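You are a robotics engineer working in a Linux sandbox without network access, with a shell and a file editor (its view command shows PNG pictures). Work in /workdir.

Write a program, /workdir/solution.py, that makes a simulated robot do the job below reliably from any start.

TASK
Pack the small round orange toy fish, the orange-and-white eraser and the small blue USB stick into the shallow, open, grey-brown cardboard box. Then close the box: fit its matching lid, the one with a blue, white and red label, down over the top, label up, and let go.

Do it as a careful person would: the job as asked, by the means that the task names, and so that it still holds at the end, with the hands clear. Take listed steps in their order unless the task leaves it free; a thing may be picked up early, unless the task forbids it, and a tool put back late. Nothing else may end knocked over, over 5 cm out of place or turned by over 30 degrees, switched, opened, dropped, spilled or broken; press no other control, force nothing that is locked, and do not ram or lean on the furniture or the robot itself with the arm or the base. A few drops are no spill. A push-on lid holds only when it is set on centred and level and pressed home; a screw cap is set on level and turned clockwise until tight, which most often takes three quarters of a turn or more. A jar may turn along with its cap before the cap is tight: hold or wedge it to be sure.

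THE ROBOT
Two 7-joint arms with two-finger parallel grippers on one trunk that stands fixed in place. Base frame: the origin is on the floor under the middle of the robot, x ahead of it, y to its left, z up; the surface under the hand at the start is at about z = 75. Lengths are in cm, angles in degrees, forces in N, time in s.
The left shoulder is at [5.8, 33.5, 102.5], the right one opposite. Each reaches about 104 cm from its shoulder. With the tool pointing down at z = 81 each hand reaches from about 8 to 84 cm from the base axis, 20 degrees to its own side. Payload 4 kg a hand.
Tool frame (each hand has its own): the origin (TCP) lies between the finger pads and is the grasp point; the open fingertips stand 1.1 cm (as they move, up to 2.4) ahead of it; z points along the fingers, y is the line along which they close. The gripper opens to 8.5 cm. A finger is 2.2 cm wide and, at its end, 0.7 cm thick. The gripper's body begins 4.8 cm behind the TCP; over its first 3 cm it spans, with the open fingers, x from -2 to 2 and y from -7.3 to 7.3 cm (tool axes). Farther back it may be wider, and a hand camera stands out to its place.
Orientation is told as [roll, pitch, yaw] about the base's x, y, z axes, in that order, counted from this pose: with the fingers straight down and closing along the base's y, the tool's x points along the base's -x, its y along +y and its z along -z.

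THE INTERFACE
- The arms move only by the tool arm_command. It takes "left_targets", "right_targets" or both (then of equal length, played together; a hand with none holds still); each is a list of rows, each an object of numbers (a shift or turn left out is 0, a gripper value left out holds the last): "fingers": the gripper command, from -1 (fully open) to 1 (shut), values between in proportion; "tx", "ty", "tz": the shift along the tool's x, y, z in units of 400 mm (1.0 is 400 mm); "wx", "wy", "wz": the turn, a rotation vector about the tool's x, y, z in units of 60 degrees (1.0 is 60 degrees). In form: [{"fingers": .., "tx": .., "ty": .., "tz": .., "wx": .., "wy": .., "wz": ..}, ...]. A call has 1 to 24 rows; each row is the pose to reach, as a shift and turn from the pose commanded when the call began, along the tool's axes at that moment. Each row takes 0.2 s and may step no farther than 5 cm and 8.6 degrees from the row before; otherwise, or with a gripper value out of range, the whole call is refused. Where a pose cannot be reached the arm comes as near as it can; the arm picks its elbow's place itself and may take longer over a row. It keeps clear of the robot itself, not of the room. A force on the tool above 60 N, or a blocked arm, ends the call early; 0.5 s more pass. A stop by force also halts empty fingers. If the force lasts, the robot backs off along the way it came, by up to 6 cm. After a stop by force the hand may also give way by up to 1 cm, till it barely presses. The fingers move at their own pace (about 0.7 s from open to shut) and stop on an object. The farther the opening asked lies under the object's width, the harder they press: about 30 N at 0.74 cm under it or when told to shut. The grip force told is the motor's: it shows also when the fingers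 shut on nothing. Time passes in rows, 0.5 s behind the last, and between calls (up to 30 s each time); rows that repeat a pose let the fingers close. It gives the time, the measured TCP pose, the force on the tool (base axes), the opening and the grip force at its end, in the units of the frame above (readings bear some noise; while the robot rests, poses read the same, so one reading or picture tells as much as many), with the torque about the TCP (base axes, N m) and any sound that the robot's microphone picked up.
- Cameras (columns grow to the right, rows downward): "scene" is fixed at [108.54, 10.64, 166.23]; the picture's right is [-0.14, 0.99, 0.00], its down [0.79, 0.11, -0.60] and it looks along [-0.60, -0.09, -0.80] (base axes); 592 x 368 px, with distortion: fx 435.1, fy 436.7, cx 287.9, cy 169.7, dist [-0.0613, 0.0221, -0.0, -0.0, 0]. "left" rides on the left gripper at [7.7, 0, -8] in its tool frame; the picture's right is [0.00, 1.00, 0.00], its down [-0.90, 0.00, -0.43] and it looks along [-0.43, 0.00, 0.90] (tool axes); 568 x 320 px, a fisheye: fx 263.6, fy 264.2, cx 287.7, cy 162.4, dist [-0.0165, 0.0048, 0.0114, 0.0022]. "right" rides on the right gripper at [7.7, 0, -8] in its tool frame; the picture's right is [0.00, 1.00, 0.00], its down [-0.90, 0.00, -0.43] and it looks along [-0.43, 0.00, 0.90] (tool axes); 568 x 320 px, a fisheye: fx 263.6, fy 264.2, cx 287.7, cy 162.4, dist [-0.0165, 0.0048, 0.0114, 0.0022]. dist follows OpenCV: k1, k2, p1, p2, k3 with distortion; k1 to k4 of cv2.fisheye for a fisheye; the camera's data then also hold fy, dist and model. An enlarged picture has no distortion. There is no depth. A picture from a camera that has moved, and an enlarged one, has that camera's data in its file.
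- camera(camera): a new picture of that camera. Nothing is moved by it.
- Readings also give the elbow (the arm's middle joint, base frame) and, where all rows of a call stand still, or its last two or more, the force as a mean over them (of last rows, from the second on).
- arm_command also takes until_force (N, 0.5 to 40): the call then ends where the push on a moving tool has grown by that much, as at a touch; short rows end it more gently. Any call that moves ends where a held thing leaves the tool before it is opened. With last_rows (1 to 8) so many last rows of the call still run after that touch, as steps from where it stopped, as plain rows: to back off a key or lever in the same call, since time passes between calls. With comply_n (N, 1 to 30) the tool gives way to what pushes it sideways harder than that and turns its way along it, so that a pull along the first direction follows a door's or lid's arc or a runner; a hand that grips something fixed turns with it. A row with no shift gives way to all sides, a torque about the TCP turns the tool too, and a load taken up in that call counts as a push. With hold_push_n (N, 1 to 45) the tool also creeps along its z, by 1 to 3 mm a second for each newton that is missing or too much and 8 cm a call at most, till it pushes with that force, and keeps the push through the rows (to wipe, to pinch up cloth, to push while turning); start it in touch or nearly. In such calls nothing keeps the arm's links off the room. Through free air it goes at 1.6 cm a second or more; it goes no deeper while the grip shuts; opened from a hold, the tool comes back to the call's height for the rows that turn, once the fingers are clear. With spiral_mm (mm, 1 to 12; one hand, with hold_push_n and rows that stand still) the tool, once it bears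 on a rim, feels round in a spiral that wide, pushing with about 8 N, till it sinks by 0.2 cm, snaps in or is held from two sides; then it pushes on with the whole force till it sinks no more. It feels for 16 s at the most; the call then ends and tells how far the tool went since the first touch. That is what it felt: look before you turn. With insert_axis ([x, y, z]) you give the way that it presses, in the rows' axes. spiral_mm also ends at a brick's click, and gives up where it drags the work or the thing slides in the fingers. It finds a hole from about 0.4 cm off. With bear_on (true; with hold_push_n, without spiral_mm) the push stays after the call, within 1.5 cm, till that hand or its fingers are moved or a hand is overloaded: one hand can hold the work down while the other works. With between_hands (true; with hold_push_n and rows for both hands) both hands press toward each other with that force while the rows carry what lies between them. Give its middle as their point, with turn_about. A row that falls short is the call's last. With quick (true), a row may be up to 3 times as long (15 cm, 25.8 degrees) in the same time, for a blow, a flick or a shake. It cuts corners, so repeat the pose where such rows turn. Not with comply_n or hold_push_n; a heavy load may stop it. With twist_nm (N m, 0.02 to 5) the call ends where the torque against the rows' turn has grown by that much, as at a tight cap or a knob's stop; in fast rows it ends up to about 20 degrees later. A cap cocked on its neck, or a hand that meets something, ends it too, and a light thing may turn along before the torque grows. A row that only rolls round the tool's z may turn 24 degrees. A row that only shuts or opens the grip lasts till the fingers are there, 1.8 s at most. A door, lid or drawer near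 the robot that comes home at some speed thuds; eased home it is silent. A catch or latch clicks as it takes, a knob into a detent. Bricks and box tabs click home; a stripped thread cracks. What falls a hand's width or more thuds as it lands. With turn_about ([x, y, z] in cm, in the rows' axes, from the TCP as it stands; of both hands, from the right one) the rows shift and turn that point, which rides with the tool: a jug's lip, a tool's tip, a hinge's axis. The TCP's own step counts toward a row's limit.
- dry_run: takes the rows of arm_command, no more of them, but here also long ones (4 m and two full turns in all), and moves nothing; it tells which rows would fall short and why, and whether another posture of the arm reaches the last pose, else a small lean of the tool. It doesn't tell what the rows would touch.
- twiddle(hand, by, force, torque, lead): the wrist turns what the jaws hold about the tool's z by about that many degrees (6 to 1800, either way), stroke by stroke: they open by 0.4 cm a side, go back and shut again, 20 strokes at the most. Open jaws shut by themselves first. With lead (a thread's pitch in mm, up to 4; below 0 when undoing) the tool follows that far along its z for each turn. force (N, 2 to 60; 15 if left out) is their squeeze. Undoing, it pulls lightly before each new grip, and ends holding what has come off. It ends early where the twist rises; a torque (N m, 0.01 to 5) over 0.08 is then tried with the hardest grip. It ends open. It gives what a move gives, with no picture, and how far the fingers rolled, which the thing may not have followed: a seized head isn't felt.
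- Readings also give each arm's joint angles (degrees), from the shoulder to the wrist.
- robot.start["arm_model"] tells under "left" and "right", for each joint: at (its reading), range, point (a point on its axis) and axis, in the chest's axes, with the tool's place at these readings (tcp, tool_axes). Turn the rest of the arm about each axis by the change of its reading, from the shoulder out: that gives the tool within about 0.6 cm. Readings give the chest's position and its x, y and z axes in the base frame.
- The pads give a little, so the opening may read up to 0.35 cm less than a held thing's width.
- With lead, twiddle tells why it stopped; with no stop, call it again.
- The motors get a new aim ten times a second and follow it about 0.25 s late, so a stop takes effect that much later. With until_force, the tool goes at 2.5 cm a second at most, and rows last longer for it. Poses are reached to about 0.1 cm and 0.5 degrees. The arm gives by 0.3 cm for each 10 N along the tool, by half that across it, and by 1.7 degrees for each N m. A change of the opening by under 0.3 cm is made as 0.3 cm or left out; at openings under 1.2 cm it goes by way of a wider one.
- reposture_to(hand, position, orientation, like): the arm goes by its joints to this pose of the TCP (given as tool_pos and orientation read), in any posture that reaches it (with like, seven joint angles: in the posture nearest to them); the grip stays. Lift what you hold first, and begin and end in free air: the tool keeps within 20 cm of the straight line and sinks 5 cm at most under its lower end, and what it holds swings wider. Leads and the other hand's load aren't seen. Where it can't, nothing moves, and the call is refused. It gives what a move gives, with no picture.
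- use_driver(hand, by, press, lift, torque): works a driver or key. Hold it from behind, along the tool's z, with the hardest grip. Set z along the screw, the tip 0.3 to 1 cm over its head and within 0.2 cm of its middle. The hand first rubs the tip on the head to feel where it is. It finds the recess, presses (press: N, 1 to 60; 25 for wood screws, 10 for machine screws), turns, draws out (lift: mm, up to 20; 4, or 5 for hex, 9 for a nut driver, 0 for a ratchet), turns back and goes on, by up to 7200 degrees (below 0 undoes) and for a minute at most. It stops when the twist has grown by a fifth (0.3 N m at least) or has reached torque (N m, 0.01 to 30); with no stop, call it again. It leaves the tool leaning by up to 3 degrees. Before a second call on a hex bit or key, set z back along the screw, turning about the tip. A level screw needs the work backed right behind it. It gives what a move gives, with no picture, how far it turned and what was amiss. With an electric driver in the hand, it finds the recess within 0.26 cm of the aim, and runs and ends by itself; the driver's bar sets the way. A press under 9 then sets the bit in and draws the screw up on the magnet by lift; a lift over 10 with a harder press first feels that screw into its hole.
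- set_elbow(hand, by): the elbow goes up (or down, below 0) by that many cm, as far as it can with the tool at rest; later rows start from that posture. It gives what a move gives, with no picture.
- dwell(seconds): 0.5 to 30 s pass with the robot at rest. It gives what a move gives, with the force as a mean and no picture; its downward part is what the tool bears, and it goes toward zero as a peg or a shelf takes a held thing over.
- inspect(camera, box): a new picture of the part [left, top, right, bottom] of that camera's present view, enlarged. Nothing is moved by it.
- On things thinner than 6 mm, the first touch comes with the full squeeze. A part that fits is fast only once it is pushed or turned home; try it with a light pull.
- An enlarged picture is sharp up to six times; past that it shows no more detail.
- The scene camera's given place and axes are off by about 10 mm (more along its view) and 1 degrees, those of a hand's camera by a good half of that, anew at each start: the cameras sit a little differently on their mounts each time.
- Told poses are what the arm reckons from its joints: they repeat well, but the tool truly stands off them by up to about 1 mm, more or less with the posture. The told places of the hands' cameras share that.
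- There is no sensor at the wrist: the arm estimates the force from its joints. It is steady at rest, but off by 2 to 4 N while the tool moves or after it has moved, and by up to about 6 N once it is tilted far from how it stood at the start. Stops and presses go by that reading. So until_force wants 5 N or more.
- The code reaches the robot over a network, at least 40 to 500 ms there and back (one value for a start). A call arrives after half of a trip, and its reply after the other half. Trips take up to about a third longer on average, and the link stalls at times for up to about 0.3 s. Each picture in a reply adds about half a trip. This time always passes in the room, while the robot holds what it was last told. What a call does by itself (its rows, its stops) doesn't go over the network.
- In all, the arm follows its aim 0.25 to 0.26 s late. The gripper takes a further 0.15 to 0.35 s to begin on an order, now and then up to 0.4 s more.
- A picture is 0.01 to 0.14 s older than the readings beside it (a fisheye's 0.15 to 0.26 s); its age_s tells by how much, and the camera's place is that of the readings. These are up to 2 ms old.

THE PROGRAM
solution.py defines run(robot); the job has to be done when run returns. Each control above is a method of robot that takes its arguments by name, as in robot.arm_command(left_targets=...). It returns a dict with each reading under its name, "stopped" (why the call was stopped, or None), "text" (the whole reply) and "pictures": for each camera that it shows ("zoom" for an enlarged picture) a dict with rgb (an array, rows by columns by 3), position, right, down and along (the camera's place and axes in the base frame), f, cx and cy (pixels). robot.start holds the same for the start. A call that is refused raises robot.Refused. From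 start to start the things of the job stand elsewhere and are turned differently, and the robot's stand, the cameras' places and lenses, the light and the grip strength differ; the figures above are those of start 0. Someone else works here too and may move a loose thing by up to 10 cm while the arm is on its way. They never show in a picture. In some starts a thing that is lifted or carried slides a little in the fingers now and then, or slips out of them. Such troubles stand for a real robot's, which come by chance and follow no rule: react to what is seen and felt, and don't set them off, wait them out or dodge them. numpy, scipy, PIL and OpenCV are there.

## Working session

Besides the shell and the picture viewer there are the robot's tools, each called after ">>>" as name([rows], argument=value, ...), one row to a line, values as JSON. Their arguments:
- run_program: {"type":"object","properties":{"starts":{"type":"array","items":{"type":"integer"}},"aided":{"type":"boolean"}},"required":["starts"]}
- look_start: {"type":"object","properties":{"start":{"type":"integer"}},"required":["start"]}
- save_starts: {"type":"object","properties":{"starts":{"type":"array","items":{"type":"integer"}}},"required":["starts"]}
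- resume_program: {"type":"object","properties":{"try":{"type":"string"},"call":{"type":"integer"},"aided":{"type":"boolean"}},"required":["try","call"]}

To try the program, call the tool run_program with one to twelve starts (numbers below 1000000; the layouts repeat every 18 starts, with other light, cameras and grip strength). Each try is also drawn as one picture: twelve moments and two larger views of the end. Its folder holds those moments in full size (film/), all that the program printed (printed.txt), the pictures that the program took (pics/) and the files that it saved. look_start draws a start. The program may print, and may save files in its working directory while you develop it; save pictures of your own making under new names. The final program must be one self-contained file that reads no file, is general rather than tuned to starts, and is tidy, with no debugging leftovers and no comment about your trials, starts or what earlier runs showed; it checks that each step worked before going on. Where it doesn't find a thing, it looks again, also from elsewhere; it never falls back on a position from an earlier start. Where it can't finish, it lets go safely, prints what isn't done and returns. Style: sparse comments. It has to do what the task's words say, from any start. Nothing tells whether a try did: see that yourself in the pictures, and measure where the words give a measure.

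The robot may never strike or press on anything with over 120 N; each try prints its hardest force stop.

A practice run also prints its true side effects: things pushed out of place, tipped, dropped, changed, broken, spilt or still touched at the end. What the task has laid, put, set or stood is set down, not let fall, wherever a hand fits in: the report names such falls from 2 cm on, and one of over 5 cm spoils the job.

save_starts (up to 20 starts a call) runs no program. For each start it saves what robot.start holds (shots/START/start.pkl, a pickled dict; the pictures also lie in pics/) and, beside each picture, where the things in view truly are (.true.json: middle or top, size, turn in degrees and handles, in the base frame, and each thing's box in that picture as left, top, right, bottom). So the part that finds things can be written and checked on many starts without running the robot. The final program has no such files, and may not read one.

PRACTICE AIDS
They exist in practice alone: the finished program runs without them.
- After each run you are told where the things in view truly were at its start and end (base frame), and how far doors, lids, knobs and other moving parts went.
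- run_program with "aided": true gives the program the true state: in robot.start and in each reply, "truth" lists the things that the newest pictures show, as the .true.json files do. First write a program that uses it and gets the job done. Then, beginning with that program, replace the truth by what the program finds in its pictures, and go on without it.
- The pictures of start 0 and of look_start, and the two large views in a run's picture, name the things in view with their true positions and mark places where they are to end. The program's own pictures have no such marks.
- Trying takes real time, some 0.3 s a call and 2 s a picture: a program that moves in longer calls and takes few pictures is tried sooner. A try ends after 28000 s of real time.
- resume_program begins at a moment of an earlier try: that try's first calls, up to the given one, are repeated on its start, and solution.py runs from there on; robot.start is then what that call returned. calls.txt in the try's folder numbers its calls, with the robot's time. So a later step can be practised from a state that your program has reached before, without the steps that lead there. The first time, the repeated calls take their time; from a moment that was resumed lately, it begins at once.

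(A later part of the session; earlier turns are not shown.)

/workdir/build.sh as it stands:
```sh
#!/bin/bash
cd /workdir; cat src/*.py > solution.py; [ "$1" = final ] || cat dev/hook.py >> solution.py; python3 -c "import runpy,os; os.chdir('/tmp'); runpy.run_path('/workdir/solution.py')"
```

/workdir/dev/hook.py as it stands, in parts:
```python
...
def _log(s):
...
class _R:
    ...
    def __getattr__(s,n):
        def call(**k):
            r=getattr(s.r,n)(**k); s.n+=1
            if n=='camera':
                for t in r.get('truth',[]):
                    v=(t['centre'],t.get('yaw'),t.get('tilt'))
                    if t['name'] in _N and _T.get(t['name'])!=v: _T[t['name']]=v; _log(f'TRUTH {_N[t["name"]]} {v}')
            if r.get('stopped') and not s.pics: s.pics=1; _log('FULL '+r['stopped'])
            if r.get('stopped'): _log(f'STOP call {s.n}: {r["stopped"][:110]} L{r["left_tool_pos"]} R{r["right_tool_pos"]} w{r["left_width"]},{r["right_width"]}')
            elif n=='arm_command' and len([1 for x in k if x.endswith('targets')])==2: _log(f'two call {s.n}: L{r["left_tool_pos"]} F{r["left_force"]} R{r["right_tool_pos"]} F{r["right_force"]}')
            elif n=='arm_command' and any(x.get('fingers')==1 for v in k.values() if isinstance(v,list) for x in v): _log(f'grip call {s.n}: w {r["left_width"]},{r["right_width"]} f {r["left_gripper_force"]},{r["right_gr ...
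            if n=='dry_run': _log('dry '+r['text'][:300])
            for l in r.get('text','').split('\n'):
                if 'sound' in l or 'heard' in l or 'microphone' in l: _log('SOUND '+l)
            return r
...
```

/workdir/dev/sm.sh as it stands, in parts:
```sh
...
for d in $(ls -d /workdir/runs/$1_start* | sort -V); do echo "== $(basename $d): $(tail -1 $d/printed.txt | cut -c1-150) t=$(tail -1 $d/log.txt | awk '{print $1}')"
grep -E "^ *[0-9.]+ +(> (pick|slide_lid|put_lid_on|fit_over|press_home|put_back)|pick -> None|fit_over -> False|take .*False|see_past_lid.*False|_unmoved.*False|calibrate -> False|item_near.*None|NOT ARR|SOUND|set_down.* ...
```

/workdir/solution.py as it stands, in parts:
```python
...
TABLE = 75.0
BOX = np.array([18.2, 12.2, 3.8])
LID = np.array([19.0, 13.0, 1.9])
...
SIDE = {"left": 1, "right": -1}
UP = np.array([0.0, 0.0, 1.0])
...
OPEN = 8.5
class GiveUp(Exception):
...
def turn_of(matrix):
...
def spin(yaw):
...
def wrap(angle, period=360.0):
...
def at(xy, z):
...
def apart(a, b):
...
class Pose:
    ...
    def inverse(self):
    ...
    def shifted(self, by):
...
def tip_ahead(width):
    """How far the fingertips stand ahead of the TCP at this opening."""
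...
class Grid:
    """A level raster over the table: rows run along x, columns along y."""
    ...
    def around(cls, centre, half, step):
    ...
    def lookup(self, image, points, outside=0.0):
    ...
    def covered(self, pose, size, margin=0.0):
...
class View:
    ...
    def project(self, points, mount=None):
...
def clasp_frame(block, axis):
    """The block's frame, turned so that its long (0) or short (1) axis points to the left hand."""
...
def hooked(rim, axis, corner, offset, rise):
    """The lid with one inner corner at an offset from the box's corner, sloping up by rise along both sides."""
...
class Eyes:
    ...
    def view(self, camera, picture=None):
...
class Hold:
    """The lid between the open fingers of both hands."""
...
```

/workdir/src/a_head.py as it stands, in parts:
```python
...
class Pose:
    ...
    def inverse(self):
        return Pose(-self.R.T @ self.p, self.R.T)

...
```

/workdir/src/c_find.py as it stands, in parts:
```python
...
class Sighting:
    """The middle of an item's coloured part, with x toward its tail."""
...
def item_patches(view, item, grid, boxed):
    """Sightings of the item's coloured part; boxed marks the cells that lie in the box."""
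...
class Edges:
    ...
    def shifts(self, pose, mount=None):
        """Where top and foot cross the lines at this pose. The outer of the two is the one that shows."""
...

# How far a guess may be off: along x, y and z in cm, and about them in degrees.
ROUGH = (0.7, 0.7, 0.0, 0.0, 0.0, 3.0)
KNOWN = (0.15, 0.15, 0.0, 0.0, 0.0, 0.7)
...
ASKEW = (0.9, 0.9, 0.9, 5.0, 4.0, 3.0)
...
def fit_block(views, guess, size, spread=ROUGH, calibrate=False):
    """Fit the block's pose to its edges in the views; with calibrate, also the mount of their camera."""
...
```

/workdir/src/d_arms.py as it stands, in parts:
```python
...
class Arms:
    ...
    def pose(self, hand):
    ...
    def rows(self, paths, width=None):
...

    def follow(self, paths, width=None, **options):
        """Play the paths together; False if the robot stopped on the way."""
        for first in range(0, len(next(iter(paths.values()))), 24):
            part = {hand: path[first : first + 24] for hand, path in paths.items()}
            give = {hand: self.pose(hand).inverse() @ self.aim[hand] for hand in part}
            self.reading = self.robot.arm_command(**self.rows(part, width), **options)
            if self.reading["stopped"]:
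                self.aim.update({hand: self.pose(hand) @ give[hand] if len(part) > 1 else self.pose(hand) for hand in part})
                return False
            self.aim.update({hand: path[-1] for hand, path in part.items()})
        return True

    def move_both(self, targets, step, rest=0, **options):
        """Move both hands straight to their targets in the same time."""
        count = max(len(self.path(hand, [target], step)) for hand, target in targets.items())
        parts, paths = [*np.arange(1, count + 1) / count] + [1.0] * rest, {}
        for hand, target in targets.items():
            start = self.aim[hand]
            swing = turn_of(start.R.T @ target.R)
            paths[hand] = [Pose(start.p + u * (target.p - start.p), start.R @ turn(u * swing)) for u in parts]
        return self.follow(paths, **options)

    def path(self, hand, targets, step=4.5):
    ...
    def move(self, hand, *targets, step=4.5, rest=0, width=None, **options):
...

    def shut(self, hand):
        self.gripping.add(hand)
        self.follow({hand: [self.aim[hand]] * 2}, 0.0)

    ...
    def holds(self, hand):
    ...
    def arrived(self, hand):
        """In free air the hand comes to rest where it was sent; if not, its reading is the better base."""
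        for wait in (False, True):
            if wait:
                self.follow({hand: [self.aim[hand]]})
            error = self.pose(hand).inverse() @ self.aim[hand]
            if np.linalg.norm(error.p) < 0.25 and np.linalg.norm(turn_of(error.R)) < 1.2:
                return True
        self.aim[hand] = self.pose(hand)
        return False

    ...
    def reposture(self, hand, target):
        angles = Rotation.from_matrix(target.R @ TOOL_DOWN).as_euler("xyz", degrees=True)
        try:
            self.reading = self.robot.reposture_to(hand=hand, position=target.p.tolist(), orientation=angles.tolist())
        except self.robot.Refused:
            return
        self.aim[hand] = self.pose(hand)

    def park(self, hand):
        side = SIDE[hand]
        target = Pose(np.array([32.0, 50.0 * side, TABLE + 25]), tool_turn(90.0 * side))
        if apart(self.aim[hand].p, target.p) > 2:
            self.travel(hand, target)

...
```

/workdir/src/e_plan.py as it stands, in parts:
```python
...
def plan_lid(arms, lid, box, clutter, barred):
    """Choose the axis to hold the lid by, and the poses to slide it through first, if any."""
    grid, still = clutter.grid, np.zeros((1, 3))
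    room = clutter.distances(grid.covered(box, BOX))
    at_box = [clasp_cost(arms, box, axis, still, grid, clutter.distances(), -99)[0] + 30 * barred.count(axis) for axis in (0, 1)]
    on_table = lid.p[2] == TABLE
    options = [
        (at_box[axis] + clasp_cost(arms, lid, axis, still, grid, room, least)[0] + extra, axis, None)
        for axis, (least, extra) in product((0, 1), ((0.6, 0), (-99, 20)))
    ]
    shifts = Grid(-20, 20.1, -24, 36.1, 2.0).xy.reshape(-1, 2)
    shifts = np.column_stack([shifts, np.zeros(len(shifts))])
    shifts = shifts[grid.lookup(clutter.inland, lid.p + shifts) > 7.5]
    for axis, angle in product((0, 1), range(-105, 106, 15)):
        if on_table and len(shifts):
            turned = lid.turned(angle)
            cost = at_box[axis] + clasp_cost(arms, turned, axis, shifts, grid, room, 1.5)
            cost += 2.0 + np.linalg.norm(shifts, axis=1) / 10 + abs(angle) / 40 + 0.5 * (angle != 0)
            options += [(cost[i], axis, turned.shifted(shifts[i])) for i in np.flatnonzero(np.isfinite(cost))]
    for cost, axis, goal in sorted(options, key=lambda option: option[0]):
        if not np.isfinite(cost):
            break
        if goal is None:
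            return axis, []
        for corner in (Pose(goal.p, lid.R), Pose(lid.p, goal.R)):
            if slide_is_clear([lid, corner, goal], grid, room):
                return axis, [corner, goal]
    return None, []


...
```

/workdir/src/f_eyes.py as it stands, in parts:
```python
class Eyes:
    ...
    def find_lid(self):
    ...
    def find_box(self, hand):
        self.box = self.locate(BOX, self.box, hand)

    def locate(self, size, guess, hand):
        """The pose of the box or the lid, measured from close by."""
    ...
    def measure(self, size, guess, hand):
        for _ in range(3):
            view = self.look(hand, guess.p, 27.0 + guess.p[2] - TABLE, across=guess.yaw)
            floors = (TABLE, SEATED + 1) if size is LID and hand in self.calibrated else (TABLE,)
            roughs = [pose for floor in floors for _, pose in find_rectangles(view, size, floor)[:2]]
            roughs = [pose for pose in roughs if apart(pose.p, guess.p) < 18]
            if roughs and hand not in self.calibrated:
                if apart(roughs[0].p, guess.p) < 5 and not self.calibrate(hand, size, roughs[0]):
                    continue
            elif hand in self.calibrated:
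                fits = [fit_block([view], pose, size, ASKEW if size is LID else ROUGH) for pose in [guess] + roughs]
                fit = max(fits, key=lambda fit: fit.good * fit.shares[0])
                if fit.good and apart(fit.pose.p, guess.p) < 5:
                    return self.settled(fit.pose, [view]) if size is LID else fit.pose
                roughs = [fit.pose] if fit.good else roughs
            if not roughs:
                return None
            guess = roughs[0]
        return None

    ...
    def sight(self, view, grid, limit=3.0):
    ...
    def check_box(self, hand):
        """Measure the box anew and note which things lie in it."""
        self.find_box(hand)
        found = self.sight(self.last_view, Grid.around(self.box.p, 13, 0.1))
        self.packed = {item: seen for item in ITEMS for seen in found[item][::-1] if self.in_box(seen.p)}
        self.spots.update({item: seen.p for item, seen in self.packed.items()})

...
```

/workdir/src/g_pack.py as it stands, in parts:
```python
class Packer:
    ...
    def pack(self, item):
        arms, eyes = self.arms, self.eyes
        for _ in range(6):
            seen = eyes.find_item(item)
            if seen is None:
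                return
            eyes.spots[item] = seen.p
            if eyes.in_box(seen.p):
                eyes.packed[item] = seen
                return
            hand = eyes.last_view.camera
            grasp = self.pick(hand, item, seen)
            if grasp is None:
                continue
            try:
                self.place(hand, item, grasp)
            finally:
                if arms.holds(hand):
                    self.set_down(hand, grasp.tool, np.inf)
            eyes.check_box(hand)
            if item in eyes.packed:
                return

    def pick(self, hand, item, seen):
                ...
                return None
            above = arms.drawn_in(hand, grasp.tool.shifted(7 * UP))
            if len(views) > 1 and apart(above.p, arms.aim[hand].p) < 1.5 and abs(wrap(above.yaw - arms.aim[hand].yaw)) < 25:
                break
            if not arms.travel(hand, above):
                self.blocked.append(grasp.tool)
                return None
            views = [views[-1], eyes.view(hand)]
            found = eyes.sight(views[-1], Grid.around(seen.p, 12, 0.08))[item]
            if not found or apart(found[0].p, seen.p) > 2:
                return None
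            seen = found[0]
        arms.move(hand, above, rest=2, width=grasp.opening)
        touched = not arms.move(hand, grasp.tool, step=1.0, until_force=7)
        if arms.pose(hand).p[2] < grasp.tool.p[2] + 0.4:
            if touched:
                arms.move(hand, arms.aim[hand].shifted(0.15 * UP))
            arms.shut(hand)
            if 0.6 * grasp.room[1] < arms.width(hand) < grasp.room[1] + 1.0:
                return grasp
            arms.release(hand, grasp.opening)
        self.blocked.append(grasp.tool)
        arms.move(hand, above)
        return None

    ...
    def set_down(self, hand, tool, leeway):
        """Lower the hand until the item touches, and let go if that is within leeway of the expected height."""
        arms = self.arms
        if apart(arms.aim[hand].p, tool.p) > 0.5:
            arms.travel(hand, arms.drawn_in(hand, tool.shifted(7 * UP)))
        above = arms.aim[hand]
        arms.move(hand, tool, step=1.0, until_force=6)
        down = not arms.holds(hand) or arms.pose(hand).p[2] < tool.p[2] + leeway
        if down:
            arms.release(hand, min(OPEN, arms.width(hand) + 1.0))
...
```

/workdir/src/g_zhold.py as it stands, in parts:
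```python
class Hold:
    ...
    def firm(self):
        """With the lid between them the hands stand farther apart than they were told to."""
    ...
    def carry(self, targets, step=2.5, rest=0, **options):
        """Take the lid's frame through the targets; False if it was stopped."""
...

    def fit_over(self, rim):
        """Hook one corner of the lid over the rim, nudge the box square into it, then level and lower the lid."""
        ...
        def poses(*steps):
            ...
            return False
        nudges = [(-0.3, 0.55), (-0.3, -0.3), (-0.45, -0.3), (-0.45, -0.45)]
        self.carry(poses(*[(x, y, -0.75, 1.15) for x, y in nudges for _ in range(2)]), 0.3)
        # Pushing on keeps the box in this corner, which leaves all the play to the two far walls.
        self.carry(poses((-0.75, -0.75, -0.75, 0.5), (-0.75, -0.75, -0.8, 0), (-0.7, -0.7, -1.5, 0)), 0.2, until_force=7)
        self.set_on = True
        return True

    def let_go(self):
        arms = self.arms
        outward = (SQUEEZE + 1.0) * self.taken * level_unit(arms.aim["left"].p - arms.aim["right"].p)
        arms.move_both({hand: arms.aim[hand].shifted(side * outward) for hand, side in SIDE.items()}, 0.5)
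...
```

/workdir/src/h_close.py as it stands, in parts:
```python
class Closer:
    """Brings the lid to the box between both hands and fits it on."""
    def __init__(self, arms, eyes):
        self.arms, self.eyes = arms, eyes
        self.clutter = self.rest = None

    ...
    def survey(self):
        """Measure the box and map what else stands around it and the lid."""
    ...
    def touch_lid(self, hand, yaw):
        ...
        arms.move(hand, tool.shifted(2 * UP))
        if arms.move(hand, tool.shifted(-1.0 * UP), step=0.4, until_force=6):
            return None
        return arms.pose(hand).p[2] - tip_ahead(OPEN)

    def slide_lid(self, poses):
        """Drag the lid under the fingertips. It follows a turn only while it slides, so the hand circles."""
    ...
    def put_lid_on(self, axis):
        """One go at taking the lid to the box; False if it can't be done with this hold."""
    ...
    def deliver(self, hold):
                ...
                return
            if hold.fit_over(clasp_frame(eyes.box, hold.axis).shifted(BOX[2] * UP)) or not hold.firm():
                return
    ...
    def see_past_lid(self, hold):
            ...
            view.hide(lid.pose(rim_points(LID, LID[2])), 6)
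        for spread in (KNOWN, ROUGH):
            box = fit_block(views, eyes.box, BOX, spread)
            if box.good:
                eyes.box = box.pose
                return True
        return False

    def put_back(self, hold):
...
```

```bash
cd /workdir && cat > dev/sub.py <<'E'
def sub(p,*pairs):
    p='/workdir/'+p; s=open(p).read()
    for a,b in zip(pairs[::2],pairs[1::2]):
        assert a in s,(p,a); s=s.replace(a,b)
    open(p,'w').write(s)
def cut(p,a,b,new):
    p='/workdir/'+p; s=open(p).read(); i=s.index(a); j=s.index(b,i) if b else len(s)
    open(p,'w').write(s[:i]+new+s[j:])
E
cd dev; python3 - <<'E'
from sub import *
cut('src/d_arms.py','    def follow(','    def move_both','''    def follow(self, paths, width=None, **options):
        """Play the paths together; False if the robot stopped on the way."""
        for first in range(0, len(next(iter(paths.values()))), 24):
            part = {hand: path[first : first + 24] for hand, path in paths.items()}
            self.reading = self.robot.arm_command(**self.rows(part, width), **options)
            if self.reading["stopped"]:
                self.aim.update({hand: self.stopped_at(hand, path) for hand, path in part.items()})
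                return False
            self.aim.update({hand: path[-1] for hand, path in part.items()})
        return True

    def stopped_at(self, hand, path):
        """The commanded pose after a stop: on the path after a touch, else the measured one."""
        now = self.pose(hand)
        if "row's line" not in self.reading["stopped"]:
            return now
        return min(self.path(hand, path, 0.03), key=lambda pose: np.linalg.norm(pose.p - now.p))

''')
sub('src/d_arms.py',
'''    def shut(self, hand):''','''    def lower(self, hand, target, leeway, step=1.0):
        """Go down until the hand touches; the height left to the target. An early touch may be noise, so try twice."""
        for _ in range(2):
            self.move(hand, target, step=step, until_force=6)
            if (left := self.pose(hand).p[2] - target.p[2]) < leeway:
                break
        return left

    def shut(self, hand):''',
'np.linalg.norm(error.p) < 0.25 and np.linalg.norm(turn_of(error.R)) < 1.2','np.linalg.norm(error.p) < 0.4 and np.linalg.norm(turn_of(error.R)) < 1.5',
'''            self.reading = self.robot.reposture_to(hand=hand, position=target.p.tolist(), orientation=angles.tolist())''',
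'''            like = self.robot.start[f"{hand}_joint angles"]
            self.reading = self.robot.reposture_to(hand=hand, position=target.p.tolist(), orientation=angles.tolist(), like=like)''',
'np.array([32.0, 50.0 * side, TABLE + 25])','np.array([37.0, 61.0 * side, TABLE + 25])')
sub('src/g_pack.py',
'''            found = eyes.sight(views[-1], Grid.around(seen.p, 12, 0.08))[item]
            if not found or apart(found[0].p, seen.p) > 2:
                return None
            seen = found[0]
''','''            grid = Grid.around(seen.p, 8, 0.08)
            found = item_patches(views[-1], item, grid, grid.covered(eyes.box, BOX, 0.5))
            seen = next((again for again in found if apart(again.p, seen.p) < 2 and again.misfit < 4), None)
            if seen is None:
                self.blocked.append(grasp.tool)
                return None
''',
'''        touched = not arms.move(hand, grasp.tool, step=1.0, until_force=7)
        if arms.pose(hand).p[2] < grasp.tool.p[2] + 0.4:
            if touched:
''','''        if arms.lower(hand, grasp.tool, 0.4) < 0.4:
            if arms.reading["stopped"]:
''',
'''            eyes.check_box(hand)
            eyes.packed.pop(item, None)
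''','''            eyes.find_box(hand)
''',
'''        arms.move(hand, tool, step=1.0, until_force=6)
        down = not arms.holds(hand) or arms.pose(hand).p[2] < tool.p[2] + leeway
''','''        down = arms.lower(hand, tool, min(leeway, 1.0)) < leeway or not arms.holds(hand)
''')
sub('src/f_eyes.py',
'''        self.box = self.locate(BOX, self.box, hand)
''','''        """Measure the box anew; what lies in it is taken to have gone along."""
        old, self.box = self.box, self.locate(BOX, self.box, hand)
        if self.packed:
            moved = Pose(self.box.p, spin(old.yaw + wrap(self.box.yaw - old.yaw, 180))) @ old.inverse()
            self.packed = {item: Sighting(moved @ seen.pose, seen.misfit) for item, seen in self.packed.items()}
''',
'''        """Measure the box anew and note which things lie in it."""''','''        """Note which things lie in the box."""''')
sub('src/h_close.py',
'''        for spread in (KNOWN, ROUGH):
            box = fit_block(views, eyes.box, BOX, spread)
            if box.good:
                eyes.box = box.pose
                return True
        return False
''','''        box = best_fit(fit_block(views, eyes.box, BOX, spread) for spread in (KNOWN, ROUGH))
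        if box.good:
            eyes.box = box.pose
        return box.good
''',
'''        if arms.move(hand, tool.shifted(-1.0 * UP), step=0.4, until_force=6):
            return None
        return arms.pose(hand).p[2] - tip_ahead(OPEN)
''','''        arms.lower(hand, tool.shifted(-1.0 * UP), 1.3, step=0.4)
        return arms.pose(hand).p[2] - tip_ahead(OPEN) if arms.reading["stopped"] else None
''')
sub('src/f_eyes.py','''                fits = [fit_block([view], pose, size, ASKEW if size is LID else ROUGH) for pose in [guess] + roughs]
                fit = max(fits, key=lambda fit: fit.good * fit.shares[0])
''','''                fit = best_fit(fit_block([view], pose, size, ASKEW if size is LID else ROUGH) for pose in [guess] + roughs)
''')
sub('src/c_find.py','''# How far a guess''','''def best_fit(fits):
    return max(fits, key=lambda fit: fit.good * fit.shares.mean())


# How far a guess''')
sub('src/e_plan.py','''    shifts = shifts[grid.lookup(clutter.inland, lid.p + shifts) > 7.5]
''','''    shifts = shifts[grid.lookup(clutter.inland, lid.p + shifts) > 4.5]
    overhang = np.maximum(8.0 - grid.lookup(clutter.inland, lid.p + shifts), 0)
''','cost += 2.0 + np.linalg.norm(shifts, axis=1) / 10','cost += 2.0 + overhang + np.linalg.norm(shifts, axis=1) / 10')
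cut('src/g_zhold.py','        nudges = [','        self.set_on = True','''        nudges = [(-0.3, 0.55), (-0.3, -0.3), (-0.45, -0.3), (-0.45, -0.45)]
        self.carry(poses(*[(x, y, -0.75, 1.15) for x, y in nudges for _ in range(2)]), 0.3)
        # Rocking toward and away from the hooked corner takes the far walls through the little play that there is.
        rocking = []
        for push, rise in zip(np.linspace(-0.45, -0.7, 9), np.linspace(1.1, 0.2, 9)):
            rocking += [(push + back, push + back, -0.75, rise) for back in (0.25, 0.25, 0.0, 0.0)]
        self.carry(poses(*rocking), 0.4)
        self.carry(poses((-0.6, -0.6, -0.8, 0), (-0.6, -0.6, -1.5, 0)), 0.25, until_force=7)
        self.eyes.box = Pose(at(self.frame.p, TABLE), self.eyes.box.R)
''')
sub('dev/hook.py',"            if n=='dry_run'","""            for h in SIDE:
                if n=='arm_command' and h+'_targets' in k and r[h+'_joint angles'][1]<8: _log(f'LOWQ2 {h} {r[h+"_tool_pos"]} {r[h+"_joint angles"]}')
            if n=='dry_run'""")
sub('dev/sm.sh','NOT ARR|','NOT ARR|LOWQ2 [a-z]+|')
sub('dev/sm.sh','gsub(/S\\(.*/,"",s);','gsub(/S\\(.*/,"",s); if (s ~ /LOWQ2/) gsub(/\\[.*/,"",s);')
E
cd ..; cat > dev/exp3.py <<'E'

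def _close(self):
    eyes=self.eyes; res=[]
    for k in range(9):
        eyes.find_lid()
        if k: res.append((round(eyes.lid.p[2],1),round(eyes.lid.tilt,1)))
        if len(res)>=7: break
        if eyes.lid.p[2] == TABLE or self.clutter is None: self.survey()
        axis, slide = plan_lid(self.arms, eyes.lid, eyes.box, self.clutter, [])
        if slide: self.slide_lid(slide)
        else: self.put_lid_on(axis)
    print(axis,[(float(a),float(b)) for a,b in res]); raise GiveUp('exp')
Closer.close=_close
E
./build.sh; cat dev/exp3.py >> solution.py
```

```text
(no output)
```

>>> run_program(starts=[0,4], aided=true)

```text
start 0: the program ran to its end; ended at 487 s after 243 calls; force stops 0; side effects: card box was pushed out of place; picture: runs/014_start0/film.png
truly, at the start (base frame, cm): toy fish middle [60.3, 0.2, 76.5], turned -140.0 degrees; flat cardboard box middle [46.8, 3.4, 76.9], turned 107.0 degrees; eraser middle [60.9, 8.7, 75.6], turned 120.0 degrees; usb stick middle [72.1, 38.3, 75.4], turned -70.0 degrees; cardboard box lid middle [49.2, -36.7, 75.9], turned 107.0 degrees; spare power adapter middle [57.0, 28.0, 77.6], turned -90.0 degrees; patch lead plug middle [69.7, 29.8, 75.5], turned -171.0 degrees; recorder record key middle [75.5, 18.4, 80.6], slid to -0.0 (shut 0.0, open 0.3); patch lead middle [69.3, 17.9, 75.3]; recorder play key middle [75.5, 15.7, 80.6], slid to -0.0 (shut 0.0, open 0.3); recorder rewind key middle [75.5, 13.0, 80.6], slid to -0.0 (shut 0.0, open 0.3); recorder forward key middle [75.5, 10.3, 80.6], slid to -0.0 (shut 0.0, open 0.3); recorder stop key middle [75.5, 7.6, 80.6], slid to -0.0 (shut 0.0, open 0.3); patch lead plug middle [68.1, 5.7, 75.5], turned -11.0 degrees; recorder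 lid middle [82.7, 13.0, 80.8], turned to -0.0 degrees (shut 0.0, open 95.0); cassette middle [84.0, 29.5, 75.6], turned -82.0 degrees
truly, at the end (base frame, cm): toy fish middle [58.6, -4.9, 76.9], turned -131.0 degrees; flat cardboard box middle [54.9, -1.6, 76.9], turned 110.0 degrees; cardboard box lid middle [54.9, -1.6, 78.1], turned 110.0 degrees; studio headphones middle [48.2, 74.5, 79.2], turned -66.0 degrees; pencil middle [69.0, -65.0, 75.4], turned -87.0 degrees; wireless headset middle [70.7, 80.4, 79.0], turned -66.0 degrees; spare power adapter middle [57.0, 28.0, 77.6], turned -90.0 degrees
truly, parts that move: recorder record key slides from 0 (shut) to 3 (open) mm: -0 at the start, -0 to -0 on the way, -0 at the end; recorder play key slides from 0 (shut) to 3 (open) mm: -0 at the start, -0 to -0 on the way, -0 at the end; recorder rewind key slides from 0 (shut) to 3 (open) mm: -0 at the start, -0 to -0 on the way, -0 at the end; recorder forward key slides from 0 (shut) to 3 (open) mm: -0 at the start, -0 to -0 on the way, -0 at the end; recorder stop key slides from 0 (shut) to 3 (open) mm: -0 at the start, -0 to -0 on the way, -0 at the end; recorder lid turns from 0 (shut) to 95 (open) degrees: -0 at the start, -0 to -0 on the way, -0 at the end; right spring contact slides from 0 (shut) to 3 (open) mm: -0 at the start, -0 to -0 on the way, -0 at the end; tape head slides from 0 (shut) to 3 (open) mm: -0 at the start, -0 to -0 on the way, -0 at the end
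0 [(78.0, 5.0), (78.0, 5.1), (78.0, 5.2), (78.0, 5.3), (77.2, 0.7), (77.3, 0.7), (77.3, 0.6)]
Stopped: exp
Not done: the box is not closed.

start 4: the program crashed; ended at 396 s after 191 calls; force stops 0; side effects: card box was pushed out of place; picture: runs/014_start4/film.png
truly, at the start (base frame, cm): toy fish middle [47.6, -3.1, 76.5], turned 120.0 degrees; flat cardboard box middle [57.6, -28.4, 76.9], turned 126.0 degrees; eraser middle [63.4, -10.0, 75.6], turned -13.0 degrees; usb stick middle [77.1, 28.3, 75.4], turned -70.0 degrees; cardboard box lid middle [63.7, -57.1, 75.9], turned 87.0 degrees; spare power adapter middle [62.0, 18.0, 77.6], turned -90.0 degrees
truly, at the end (base frame, cm): toy fish middle [67.4, -33.5, 76.9], turned -139.0 degrees; flat cardboard box middle [62.7, -29.5, 76.9], turned 128.0 degrees; eraser middle [62.0, -25.8, 76.0], turned -3.0 degrees; cardboard box lid middle [62.5, -29.4, 78.9], turned 127.0 degrees; studio headphones middle [53.2, 64.5, 79.2], turned -66.0 degrees; rechargeable battery middle [83.0, -34.3, 76.1], turned -90.0 degrees; rechargeable battery middle [83.0, -36.9, 76.1], turned -90.0 degrees; rechargeable battery middle [83.0, -39.5, 76.1], turned -90.0 degrees; wooden tray middle [83.0, -38.0, 75.6], turned -90.0 degrees; rechargeable battery middle [83.0, -42.1, 76.1], turned -90.0 degrees; cassette middle [76.5, -15.0, 75.6], turned -87.0 degrees; sponge middle [79.0, -55.0, 76.6]; patch lead plug middle [73.1, -4.3, 75.5], turned -11.0 degrees; microphone plug middle [87.6, -12.5, 75.6], turned -90.0 degrees; recorder stop key middle [80.5, -2.4, 80.6], slid to -0.0 (shut 0.0, open 0.3); recorder forward key middle [80.5, 0.3, 80.6], slid to -0.0 (shut 0.0, open 0.3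)
truly, parts that move: notebook cover turns from 0 (shut) to 178 (open) degrees: -0 at the start, -0 to -0 on the way, -0 at the end; recorder stop key slides from 0 (shut) to 3 (open) mm: -0 at the start, -0 to -0 on the way, -0 at the end; recorder forward key slides from 0 (shut) to 3 (open) mm: -0 at the start, -0 to -0 on the way, -0 at the end; recorder rewind key slides from 0 (shut) to 3 (open) mm: -0 at the start, -0 to -0 on the way, -0 at the end; recorder play key slides from 0 (shut) to 3 (open) mm: -0 at the start, -0 to -0 on the way, -0 at the end; recorder record key slides from 0 (shut) to 3 (open) mm: -0 at the start, -0 to -0 on the way, -0 at the end; right spring contact slides from 0 (shut) to 3 (open) mm: -0 at the start, -0 to -0 on the way, -0 at the end; left spring contact slides from 0 (shut) to 3 (open) mm: -0 at the start, -0 to -0 on the way, -0 at the end
Traceback (most recent call last):
  File "solution.py", line 1403, in run
    try: _run(_R(robot))
         ~~~~^^^^^^^^^^^
  File "solution.py", line 1316, in run
    Closer(arms, eyes).close()
    ~~~~~~~~~~~~~~~~~~~~~~~~^^
  File "solution.py", line 1416, in _close
    else: self.put_lid_on(axis)
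          ~~~~~~~~~~~~~~~^^^^^^
  File "solution.py", line 1352, in w
    try: r=fn(*a,**k)
           ~~^^^^^^^^
  File "solution.py", line 1241, in put_lid_on
    hover = clasp(clasp_frame(eyes.lid, axis).shifted(9 * UP), axis, CLASP_GAP)
                  ~~~~~~~~~~~^^^^^^^^^^^^^^^^
  File "solution.py", line 748, in clasp_frame
    quarter = axis if abs(wrap(block.yaw + 90 * axis - 100)) <= 90 else axis + 2
                                           ~~~^~~~~~
TypeError: unsupported operand type(s) for *: 'int' and 'NoneType'
```

```bash
cd /workdir && cat > dev/exp1.py <<'E'

def _fit(self, rim):
    eyes=self.eyes; k=[0]; sc=eyes.view('scene'); c=sc.project(rim.p[None])[0]
    def shot(tag,zoom=False):
        r=eyes.robot.inspect(camera='scene',box=[int(c[0]-50),int(c[1]-30),int(c[0]+50),int(c[1]+45)])
        if zoom: cv2.imwrite(f'z{k[0]}_{tag}.png',r['pictures']['zoom']['rgb'][...,::-1]); k[0]+=1
        T={t['name'][-3:]:t for t in r['truth'] if 'cardboard' in t['name']}; d=(np.array(T['lid']['centre'])-T['box']['centre'])@rim.R
        rd=self.arms.reading
        print(tag,'off',d[:2].round(2),'z',T['lid']['foot_top_z'],'t',T['lid']['tilt'],'yaw',T['lid']['yaw'],T['box']['yaw'],'Fz',rd['left_force'][2],rd['right_force'][2])
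        return np.array(T['box']['centre'])
    for corner in np.array([(1,1),(1,-1),(-1,-1),(-1,1)]):
        print('corner',corner)
        def go(*steps,step=0.3): self.carry([hooked(rim, self.axis, corner, s[:3], s[3]) for s in np.array(steps)],step,rest=1)
        go((0.55, 0.55, 0.9, 1.15),step=2.0); go((0.55, 0.55, -0.75, 1.15))
        go(*[(x, y, -0.75, 1.15) for x, y in [(-0.3, 0.55), (-0.3, -0.3), (-0.45, -0.3), (-0.45, -0.45)] for _ in range(2)]); shot('nudged',True)
        go((-0.5,-0.5,-0.75,0.6),step=0.2); shot('0.6',True)
        go((-0.8,-0.5,-0.75,0.6),step=0.2); shot('push along')
        go((-0.8,-0.4,-0.75,0.6),step=0.2); shot('back across .1')
        go((-0.8,-0.3,-0.75,0.6),step=0.2); shot('back across .2')
        go((-0.8,-0.8,-0.75,0.6),step=0.2); shot('push across')
        go((-0.8,-0.8,-0.75,0.35),step=0.2); b=shot('0.35',True)
        go((-0.7,-0.7,-0.75,1.15),(-0.5,-0.5,0.9,1.15),step=0.4)
        rim=Pose(at(b,rim.p[2]),rim.R)
    self.carry([Pose(rim.p+0.3*UP,rim.R)]); self.set_on=True
    raise GiveUp('exp')
Hold.fit_over=_fit
E
./build.sh; cat dev/exp1.py >> solution.py
```

```text
(no output)
```

>>> run_program(starts=[0], aided=true)

```text
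start 0: the program crashed; ended at 245 s after 145 calls; force stops 0; side effects: none; picture: runs/015_start0/film.png
truly, at the start (base frame, cm): toy fish middle [60.3, 0.2, 76.5], turned -140.0 degrees; flat cardboard box middle [46.8, 3.4, 76.9], turned 107.0 degrees; eraser middle [60.9, 8.7, 75.6], turned 120.0 degrees; usb stick middle [72.1, 38.3, 75.4], turned -70.0 degrees; cardboard box lid middle [49.2, -36.7, 75.9], turned 107.0 degrees; spare power adapter middle [57.0, 28.0, 77.6], turned -90.0 degrees; patch lead plug middle [69.7, 29.8, 75.5], turned -171.0 degrees; recorder record key middle [75.5, 18.4, 80.6], slid to -0.0 (shut 0.0, open 0.3); patch lead middle [69.3, 17.9, 75.3]; recorder play key middle [75.5, 15.7, 80.6], slid to -0.0 (shut 0.0, open 0.3); recorder rewind key middle [75.5, 13.0, 80.6], slid to -0.0 (shut 0.0, open 0.3); recorder forward key middle [75.5, 10.3, 80.6], slid to -0.0 (shut 0.0, open 0.3); recorder stop key middle [75.5, 7.6, 80.6], slid to -0.0 (shut 0.0, open 0.3); patch lead plug middle [68.1, 5.7, 75.5], turned -11.0 degrees; recorder lid middle [82.7, 13.0, 80.8], turned to -0.0 degrees (shut 0.0, open 95.0); cassette middle [84.0, 29.5, 75.6], turned -82.0 degrees
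truly, at the end (base frame, cm): flat cardboard box middle [46.4, 1.8, 76.9], turned 107.0 degrees; usb stick middle [45.1, -1.1, 75.8], turned -56.0 degrees; cardboard box lid middle [46.9, -0.1, 78.8], turned 106.0 degrees; spare power adapter middle [57.0, 28.0, 77.6], turned -90.0 degrees; cassette middle [71.5, -5.0, 75.6], turned -87.0 degrees; patch lead plug middle [68.1, 5.7, 75.5], turned -11.0 degrees; rechargeable battery middle [78.0, -24.3, 76.1], turned -90.0 degrees; rechargeable battery middle [78.0, -26.9, 76.1], turned -90.0 degrees; patch lead middle [69.3, 17.9, 75.3]; wooden tray middle [78.0, -28.0, 75.6], turned -90.0 degrees; rechargeable battery middle [78.0, -29.5, 76.1], turned -90.0 degrees; rechargeable battery middle [78.0, -32.1, 76.1], turned -90.0 degrees; recorder rewind key middle [75.5, 13.0, 80.6], slid to -0.0 (shut 0.0, open 0.3); recorder forward key middle [75.5, 10.3, 80.6], slid to -0.0 (shut 0.0, open 0.3); recorder play key middle [75.5, 15.7, 80.6], slid to -0.0 (shut 0.0, open 0.3); recorder stop key middle [75.5, 7.6, 80.6], slid to -0.0 (shut 0.0, open 0.3)
truly, parts that move: recorder record key slides from 0 (shut) to 3 (open) mm: -0 at the start, -0 to -0 on the way, -0 at the end; recorder play key slides from 0 (shut) to 3 (open) mm: -0 at the start, -0 to -0 on the way, -0 at the end; recorder rewind key slides from 0 (shut) to 3 (open) mm: -0 at the start, -0 to -0 on the way, -0 at the end; recorder forward key slides from 0 (shut) to 3 (open) mm: -0 at the start, -0 to -0 on the way, -0 at the end; recorder stop key slides from 0 (shut) to 3 (open) mm: -0 at the start, -0 to -0 on the way, -0 at the end; recorder lid turns from 0 (shut) to 95 (open) degrees: -0 at the start, -0 to -0 on the way, -0 at the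 end; right spring contact slides from 0 (shut) to 3 (open) mm: -0 at the start, -0 to -0 on the way, -0 at the end; tape head slides from 0 (shut) to 3 (open) mm: -0 at the start, -0 to -0 on the way, -0 at the end
2 -0.8
0.6 off [ 0.1  -0.03] z [77.7, 81.4] t 4 yaw 107.0 107.0 Fz -1.5 2.0
push along off [0. 0.] z [77.7, 81.4] t 4 yaw 107.0 107.0 Fz -1.6 2.4
back across .1 off [0. 0.] z [77.7, 81.4] t 4 yaw 107.0 107.0 Fz -1.6 2.6
back across .2 off [ 0.07 -0.12] z [77.7, 81.4] t 4 yaw 107.0 107.0 Fz -1.2 2.7
push across off [0.12 0.07] z [77.7, 81.4] t 4 yaw 107.0 107.0 Fz -2.1 1.0
0.35 off [0.12 0.07] z [78.0, 80.9] t 3 yaw 107.0 107.0 Fz -1.4 2.1
corner [-1 -1]
nudged off [-0.1   0.03] z [78.3, 82.0] t 5 yaw 107.0 107.0 Fz -1.6 -0.4
0.6 off [0. 0.] z [78.6, 80.9] t 1 yaw 107.0 107.0 Fz 0.6 -0.6
push along off [-0.07  0.12] z [78.6, 80.9] t 1 yaw 107.0 107.0 Fz 0.4 -1.0
back across .1 off [-0.07  0.12] z [78.6, 80.9] t 1 yaw 107.0 107.0 Fz 0.3 -1.1
back across .2 off [-0.12 -0.07] z [78.6, 80.9] t 1 yaw 107.0 107.0 Fz 1.0 0.1
push across off [-0.29  0.09] z [78.6, 80.9] t 1 yaw 107.0 107.0 Fz -1.5 -0.6
0.35 off [-0.51  0.05] z [77.1, 80.7] t 5 yaw 107.0 107.0 Fz -1.5 0.0
corner [-1  1]
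Stopped: row 1 steps farther than a row can; nothing moved
Traceback (most recent call last):
  File "solution.py", line 1403, in run
    try: _run(_R(robot))
         ~~~~^^^^^^^^^^^
  File "solution.py", line 1321, in run
    arms.park(hand)
    ~~~~~~~~~^^^^^^
  File "solution.py", line 634, in park
    self.travel(hand, target)
    ~~~~~~~~~~~^^^^^^^^^^^^^^
  File "solution.py", line 616, in travel
    self.move(hand, *rise, target, rest=2, width=None if self.holds(hand) else OPEN)
    ~~~~~~~~~^^^^^^^^^^^^^^^^^^^^^^^^^^^^^^^^^^^^^^^^^^^^^^^^^^^^^^^^^^^^^^^^^^^^^^^
  File "solution.py", line 577, in move
    return self.follow({hand: path + path[-1:] * rest}, width, **options)
           ~~~~~~~~~~~^^^^^^^^^^^^^^^^^^^^^^^^^^^^^^^^^^^^^^^^^^^^^^^^^^^
  File "solution.py", line 545, in follow
    self.reading = self.robot.arm_command(**self.rows(part, width), **options)
                   ~~~~~~~~~~~~~~~~~~~~~~^^^^^^^^^^^^^^^^^^^^^^^^^^^^^^^^^^^^^
  File "solution.py", line 1373, in call
    r=getattr(s.r,n)(**k); s.n+=1
Refused: row 1 steps farther than a row can; nothing moved
```

```bash
cd /workdir && head -17 runs/015_start0/printed.txt; ls runs/015_start0/z*; grep -B4 see_past_lid runs/015_start0/log.txt| cut -c1-200
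```

```text
corner [1 1]
nudged off [0.22 0.04] z [77.8, 82.2] t 6 yaw 107.0 107.0 Fz -1.0 -1.3
0.6 off [ 0.1  -0.03] z [77.9, 81.2] t 4 yaw 107.0 107.0 Fz 1.0 1.5
push along off [ 0.1  -0.03] z [77.8, 81.2] t 4 yaw 107.0 107.0 Fz 0.4 1.6
back across .1 off [ 0.1  -0.03] z [77.8, 81.2] t 4 yaw 107.0 107.0 Fz 0.1 1.7
back across .2 off [0.03 0.1 ] z [77.8, 81.2] t 4 yaw 107.0 107.0 Fz 0.2 1.8
push across off [ 0.1  -0.03] z [77.8, 81.2] t 4 yaw 107.0 107.0 Fz -1.2 1.3
0.35 off [ 0.1  -0.03] z [77.9, 80.7] t 3 yaw 107.0 107.0 Fz -0.9 3.8
corner [ 1 -1]
nudged off [ 0.19 -0.06] z [77.7, 82.4] t 8 yaw 107.0 107.0 Fz -2.2 -0.8
0.6 off [ 0.1  -0.03] z [77.7, 81.4] t 4 yaw 107.0 107.0 Fz -1.5 2.0
push along off [0. 0.] z [77.7, 81.4] t 4 yaw 107.0 107.0 Fz -1.6 2.4
back across .1 off [0. 0.] z [77.7, 81.4] t 4 yaw 107.0 107.0 Fz -1.6 2.6
back across .2 off [ 0.07 -0.12] z [77.7, 81.4] t 4 yaw 107.0 107.0 Fz -1.2 2.7
push across off [0.12 0.07] z [77.7, 81.4] t 4 yaw 107.0 107.0 Fz -2.1 1.0
0.35 off [0.12 0.07] z [78.0, 80.9] t 3 yaw 107.0 107.0 Fz -1.4 2.1
corner [-1 -1]
runs/015_start0/z0_nudged.png
runs/015_start0/z1_0.6.png
runs/015_start0/z2_0.35.png
runs/015_start0/z3_nudged.png
runs/015_start0/z4_0.6.png
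runs/015_start0/z5_0.35.png
runs/015_start0/z6_nudged.png
runs/015_start0/z7_0.6.png
runs/015_start0/z8_0.35.png
 178.7    TRUTH lid ([53.6, 5.4, 81.2], 107.0, 1)
 178.7    fit_block [[vleft31 vright32] <[53.52  5.42 80.2 ] y106.8 t0.0> LID HELD] -> Fit(<[53.57  5.47 80.36] y106.7 t1.6> sh[0.75 0.64] sl0.014  good)
 178.7    fit_block [[vleft31 vright32] <[46.82  3.39 75.  ] y106.8 t0.0> BOX KNOWN] -> Fit(<[46.74  3.39 75.  ] y106.8 t0.0> sh[0.52 0.72] sl0.047  good)
 178.7    fit_block [[vleft31 vright32] <[46.82  3.39 75.  ] y106.8 t0.0> BOX ROUGH] -> Fit(<[46.74  3.39 75.  ] y106.8 t0.0> sh[0.5  0.73] sl0.049  good)
 178.7   see_past_lid [ ] -> True
```

```bash
cd /workdir/dev; python3 - <<'E'
from sub import *
cut('src/g_zhold.py','    def fit_over(','    def let_go','''    def fit_over(self, rim, home):
        """Hook one corner of the lid over the rim, nudge the box square into it, then level and lower the lid."""
        corner = np.where((rim.p - home - [0.3, 0.0, 0.0]) @ rim.R[:, :2] > 0, 1, -1)

        def poses(*steps):
            return [hooked(rim, self.axis, corner, step[:3], step[3]) for step in np.array(steps)]

        self.carry(poses((0.55, 0.55, 0.9, 1.9)), 2.0)
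        if not self.carry(poses((0.55, 0.55, -1.05, 1.9)), 0.4, until_force=7) or not self.firm():
            return False
        nudges = [(-0.2, 0.55), (-0.2, -0.2), (-0.35, -0.2), (-0.35, -0.35)]
        self.carry(poses(*[(x, y, -1.05, 1.9) for x, y in nudges for _ in range(2)]), 0.3)
        # Pushing on keeps the box in this corner, which leaves all the play to the two far walls.
        self.carry(poses((-0.4, -0.4, -0.85, 1.3), (-0.6, -0.6, -0.75, 0.4), (-0.6, -0.6, -0.8, 0)), 0.15)
        self.carry(poses((-0.55, -0.55, -1.5, 0)), 0.25, until_force=7)
        self.eyes.box = Pose(at(self.frame.p, TABLE), self.eyes.box.R)
        self.set_on = True
        return True

''')
sub('src/a_head.py','''        return Pose(-self.R.T @ self.p, self.R.T)''','''        back = np.linalg.inv(self.R)
        return Pose(-back @ self.p, back)''')
sub('src/h_close.py','self.clutter = self.rest = None','self.clutter = self.rest = self.home = None',
'''            if hold.fit_over(clasp_frame(eyes.box, hold.axis).shifted(BOX[2] * UP)) or not hold.firm():''',
'''            self.home = self.home or eyes.box
            if hold.fit_over(clasp_frame(eyes.box, hold.axis).shifted(BOX[2] * UP), self.home.p) or not hold.firm():''')
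sub('dev/exp3.py',"        if slide: self.slide_lid","        if axis is None: break\n        if slide: self.slide_lid")
E
cd ..; ./build.sh; cat dev/exp3.py >> solution.py; dev/sm.sh 014
```

```text
== 014_start0: Not done: the box is not closed. t=481.4
51:pick left toy fish ; 78:pick left eraser ; 108:pick left USB stick ; 155:put_lid_on 0]; 178:fit_over ; 205:put_lid_on 0]; 222:fit_over ; 250:put_lid_on 0]; 268:fit_over ; 296:put_lid_on 0]; 313:fit_over ; 341:put_lid_on 0]; 359:fit_over ; 384: NOT ARRIVED left ; 389: NOT ARRIVED right ; 391:put_lid_on 0]; 408:fit_over ; 436:put_lid_on 0]; 453:fit_over ; 
== 014_start4: TypeError: unsupported operand type(s) for *: 'int' and 'NoneType' t=395.9
8: LOWQ2 right ; 14: LOWQ2 right ; 15: LOWQ2 right ; 17: LOWQ2 right ; 20: LOWQ2 right ; 24: LOWQ2 right ; 26: LOWQ2 right ; 56: LOWQ2 right ; 60:pick right toy fish ; 60: LOWQ2 right ; 64: LOWQ2 right ; 64: NOT ARRIVED right ; 64: LOWQ2 right ; 66: LOWQ2 right ; 66: NOT ARRIVED right ; 105:pick right eraser ; 137:pick left USB stick ; 184:slide_lid [; 212:put_lid_on 0]; 231:fit_over ; 259:put_lid_on 0]; 276:fit_over ; 304:put_lid_on 0]; 322:fit_over ; 350:put_lid_on 0]; 367:fit_over ; 395:put_lid_on None]; 
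```

>>> run_program(starts=[0,4], aided=true)

```text
start 0: the program ran to its end; ended at 444 s after 232 calls; force stops 0; side effects: none; picture: runs/016_start0/film.png
truly, at the start (base frame, cm): toy fish middle [60.3, 0.2, 76.5], turned -140.0 degrees; flat cardboard box middle [46.8, 3.4, 76.9], turned 107.0 degrees; eraser middle [60.9, 8.7, 75.6], turned 120.0 degrees; usb stick middle [72.1, 38.3, 75.4], turned -70.0 degrees; cardboard box lid middle [49.2, -36.7, 75.9], turned 107.0 degrees; spare power adapter middle [57.0, 28.0, 77.6], turned -90.0 degrees; patch lead plug middle [69.7, 29.8, 75.5], turned -171.0 degrees; recorder record key middle [75.5, 18.4, 80.6], slid to -0.0 (shut 0.0, open 0.3); patch lead middle [69.3, 17.9, 75.3]; recorder play key middle [75.5, 15.7, 80.6], slid to -0.0 (shut 0.0, open 0.3); recorder rewind key middle [75.5, 13.0, 80.6], slid to -0.0 (shut 0.0, open 0.3); recorder forward key middle [75.5, 10.3, 80.6], slid to -0.0 (shut 0.0, open 0.3); recorder stop key middle [75.5, 7.6, 80.6], slid to -0.0 (shut 0.0, open 0.3); patch lead plug middle [68.1, 5.7, 75.5], turned -11.0 degrees; recorder lid middle [82.7, 13.0, 80.8], turned to -0.0 degrees (shut 0.0, open 95.0); cassette middle [84.0, 29.5, 75.6], turned -82.0 degrees
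truly, at the end (base frame, cm): flat cardboard box middle [47.3, 3.4, 76.9], turned 108.0 degrees; usb stick middle [46.1, 0.4, 75.8], turned -55.0 degrees; cardboard box lid middle [47.2, 3.5, 78.1], turned 108.0 degrees; studio headphones middle [48.2, 74.5, 79.2], turned -66.0 degrees; pencil middle [69.0, -65.0, 75.4], turned -87.0 degrees; wireless headset middle [70.7, 80.4, 79.0], turned -66.0 degrees; spare power adapter middle [57.0, 28.0, 77.6], turned -90.0 degrees
truly, parts that move: recorder record key slides from 0 (shut) to 3 (open) mm: -0 at the start, -0 to -0 on the way, -0 at the end; recorder play key slides from 0 (shut) to 3 (open) mm: -0 at the start, -0 to -0 on the way, -0 at the end; recorder rewind key slides from 0 (shut) to 3 (open) mm: -0 at the start, -0 to -0 on the way, -0 at the end; recorder forward key slides from 0 (shut) to 3 (open) mm: -0 at the start, -0 to -0 on the way, -0 at the end; recorder stop key slides from 0 (shut) to 3 (open) mm: -0 at the start, -0 to -0 on the way, -0 at the end; recorder lid turns from 0 (shut) to 95 (open) degrees: -0 at the start, -0 to -0 on the way, -0 at the end; right spring contact slides from 0 (shut) to 3 (open) mm: -0 at the start, -0 to -0 on the way, -0 at the end; tape head slides from 0 (shut) to 3 (open) mm: -0 at the start, -0 to -0 on the way, -0 at the end
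0 [(77.2, 0.2), (77.2, 0.1), (77.2, 0.3), (77.2, 0.1), (77.2, 0.1), (77.2, 0.0), (77.2, 0.0)]
Stopped: exp
Not done: the box is not closed.

start 4: the program ran to its end; ended at 460 s after 236 calls; force stops 0; side effects: none; picture: runs/016_start4/film.png
truly, at the start (base frame, cm): toy fish middle [47.6, -3.1, 76.5], turned 120.0 degrees; flat cardboard box middle [57.6, -28.4, 76.9], turned 126.0 degrees; eraser middle [63.4, -10.0, 75.6], turned -13.0 degrees; usb stick middle [77.1, 28.3, 75.4], turned -70.0 degrees; cardboard box lid middle [63.7, -57.1, 75.9], turned 87.0 degrees; spare power adapter middle [62.0, 18.0, 77.6], turned -90.0 degrees
truly, at the end (base frame, cm): toy fish middle [62.6, -32.5, 76.9], turned -140.0 degrees; flat cardboard box middle [57.8, -28.6, 76.9], turned 127.0 degrees; eraser middle [56.8, -25.3, 76.0], turned -14.0 degrees; cardboard box lid middle [57.8, -28.5, 78.1], turned 128.0 degrees; studio headphones middle [53.2, 64.5, 79.2], turned -66.0 degrees
truly, parts that move: notebook cover turns from 0 (shut) to 178 (open) degrees: -0 at the start, -0 to -0 on the way, -0 at the end; recorder stop key slides from 0 (shut) to 3 (open) mm: -0 at the start, -0 to -0 on the way, -0 at the end; recorder forward key slides from 0 (shut) to 3 (open) mm: -0 at the start, -0 to -0 on the way, -0 at the end; recorder rewind key slides from 0 (shut) to 3 (open) mm: -0 at the start, -0 to -0 on the way, -0 at the end; recorder play key slides from 0 (shut) to 3 (open) mm: -0 at the start, -0 to -0 on the way, -0 at the end; recorder record key slides from 0 (shut) to 3 (open) mm: -0 at the start, -0 to -0 on the way, -0 at the end; recorder lid turns from 0 (shut) to 95 (open) degrees: -0 at the start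, -0 to -0 on the way, -0 at the end; right spring contact slides from 0 (shut) to 3 (open) mm: -0 at the start, -0 to -0 on the way, -0 at the end
0 [(75.0, 0.0), (78.0, 5.2), (77.1, 0.3), (77.2, 0.2), (77.1, 0.2), (77.2, 0.3), (77.2, 0.2)]
Stopped: exp
Not done: the box is not closed.
```

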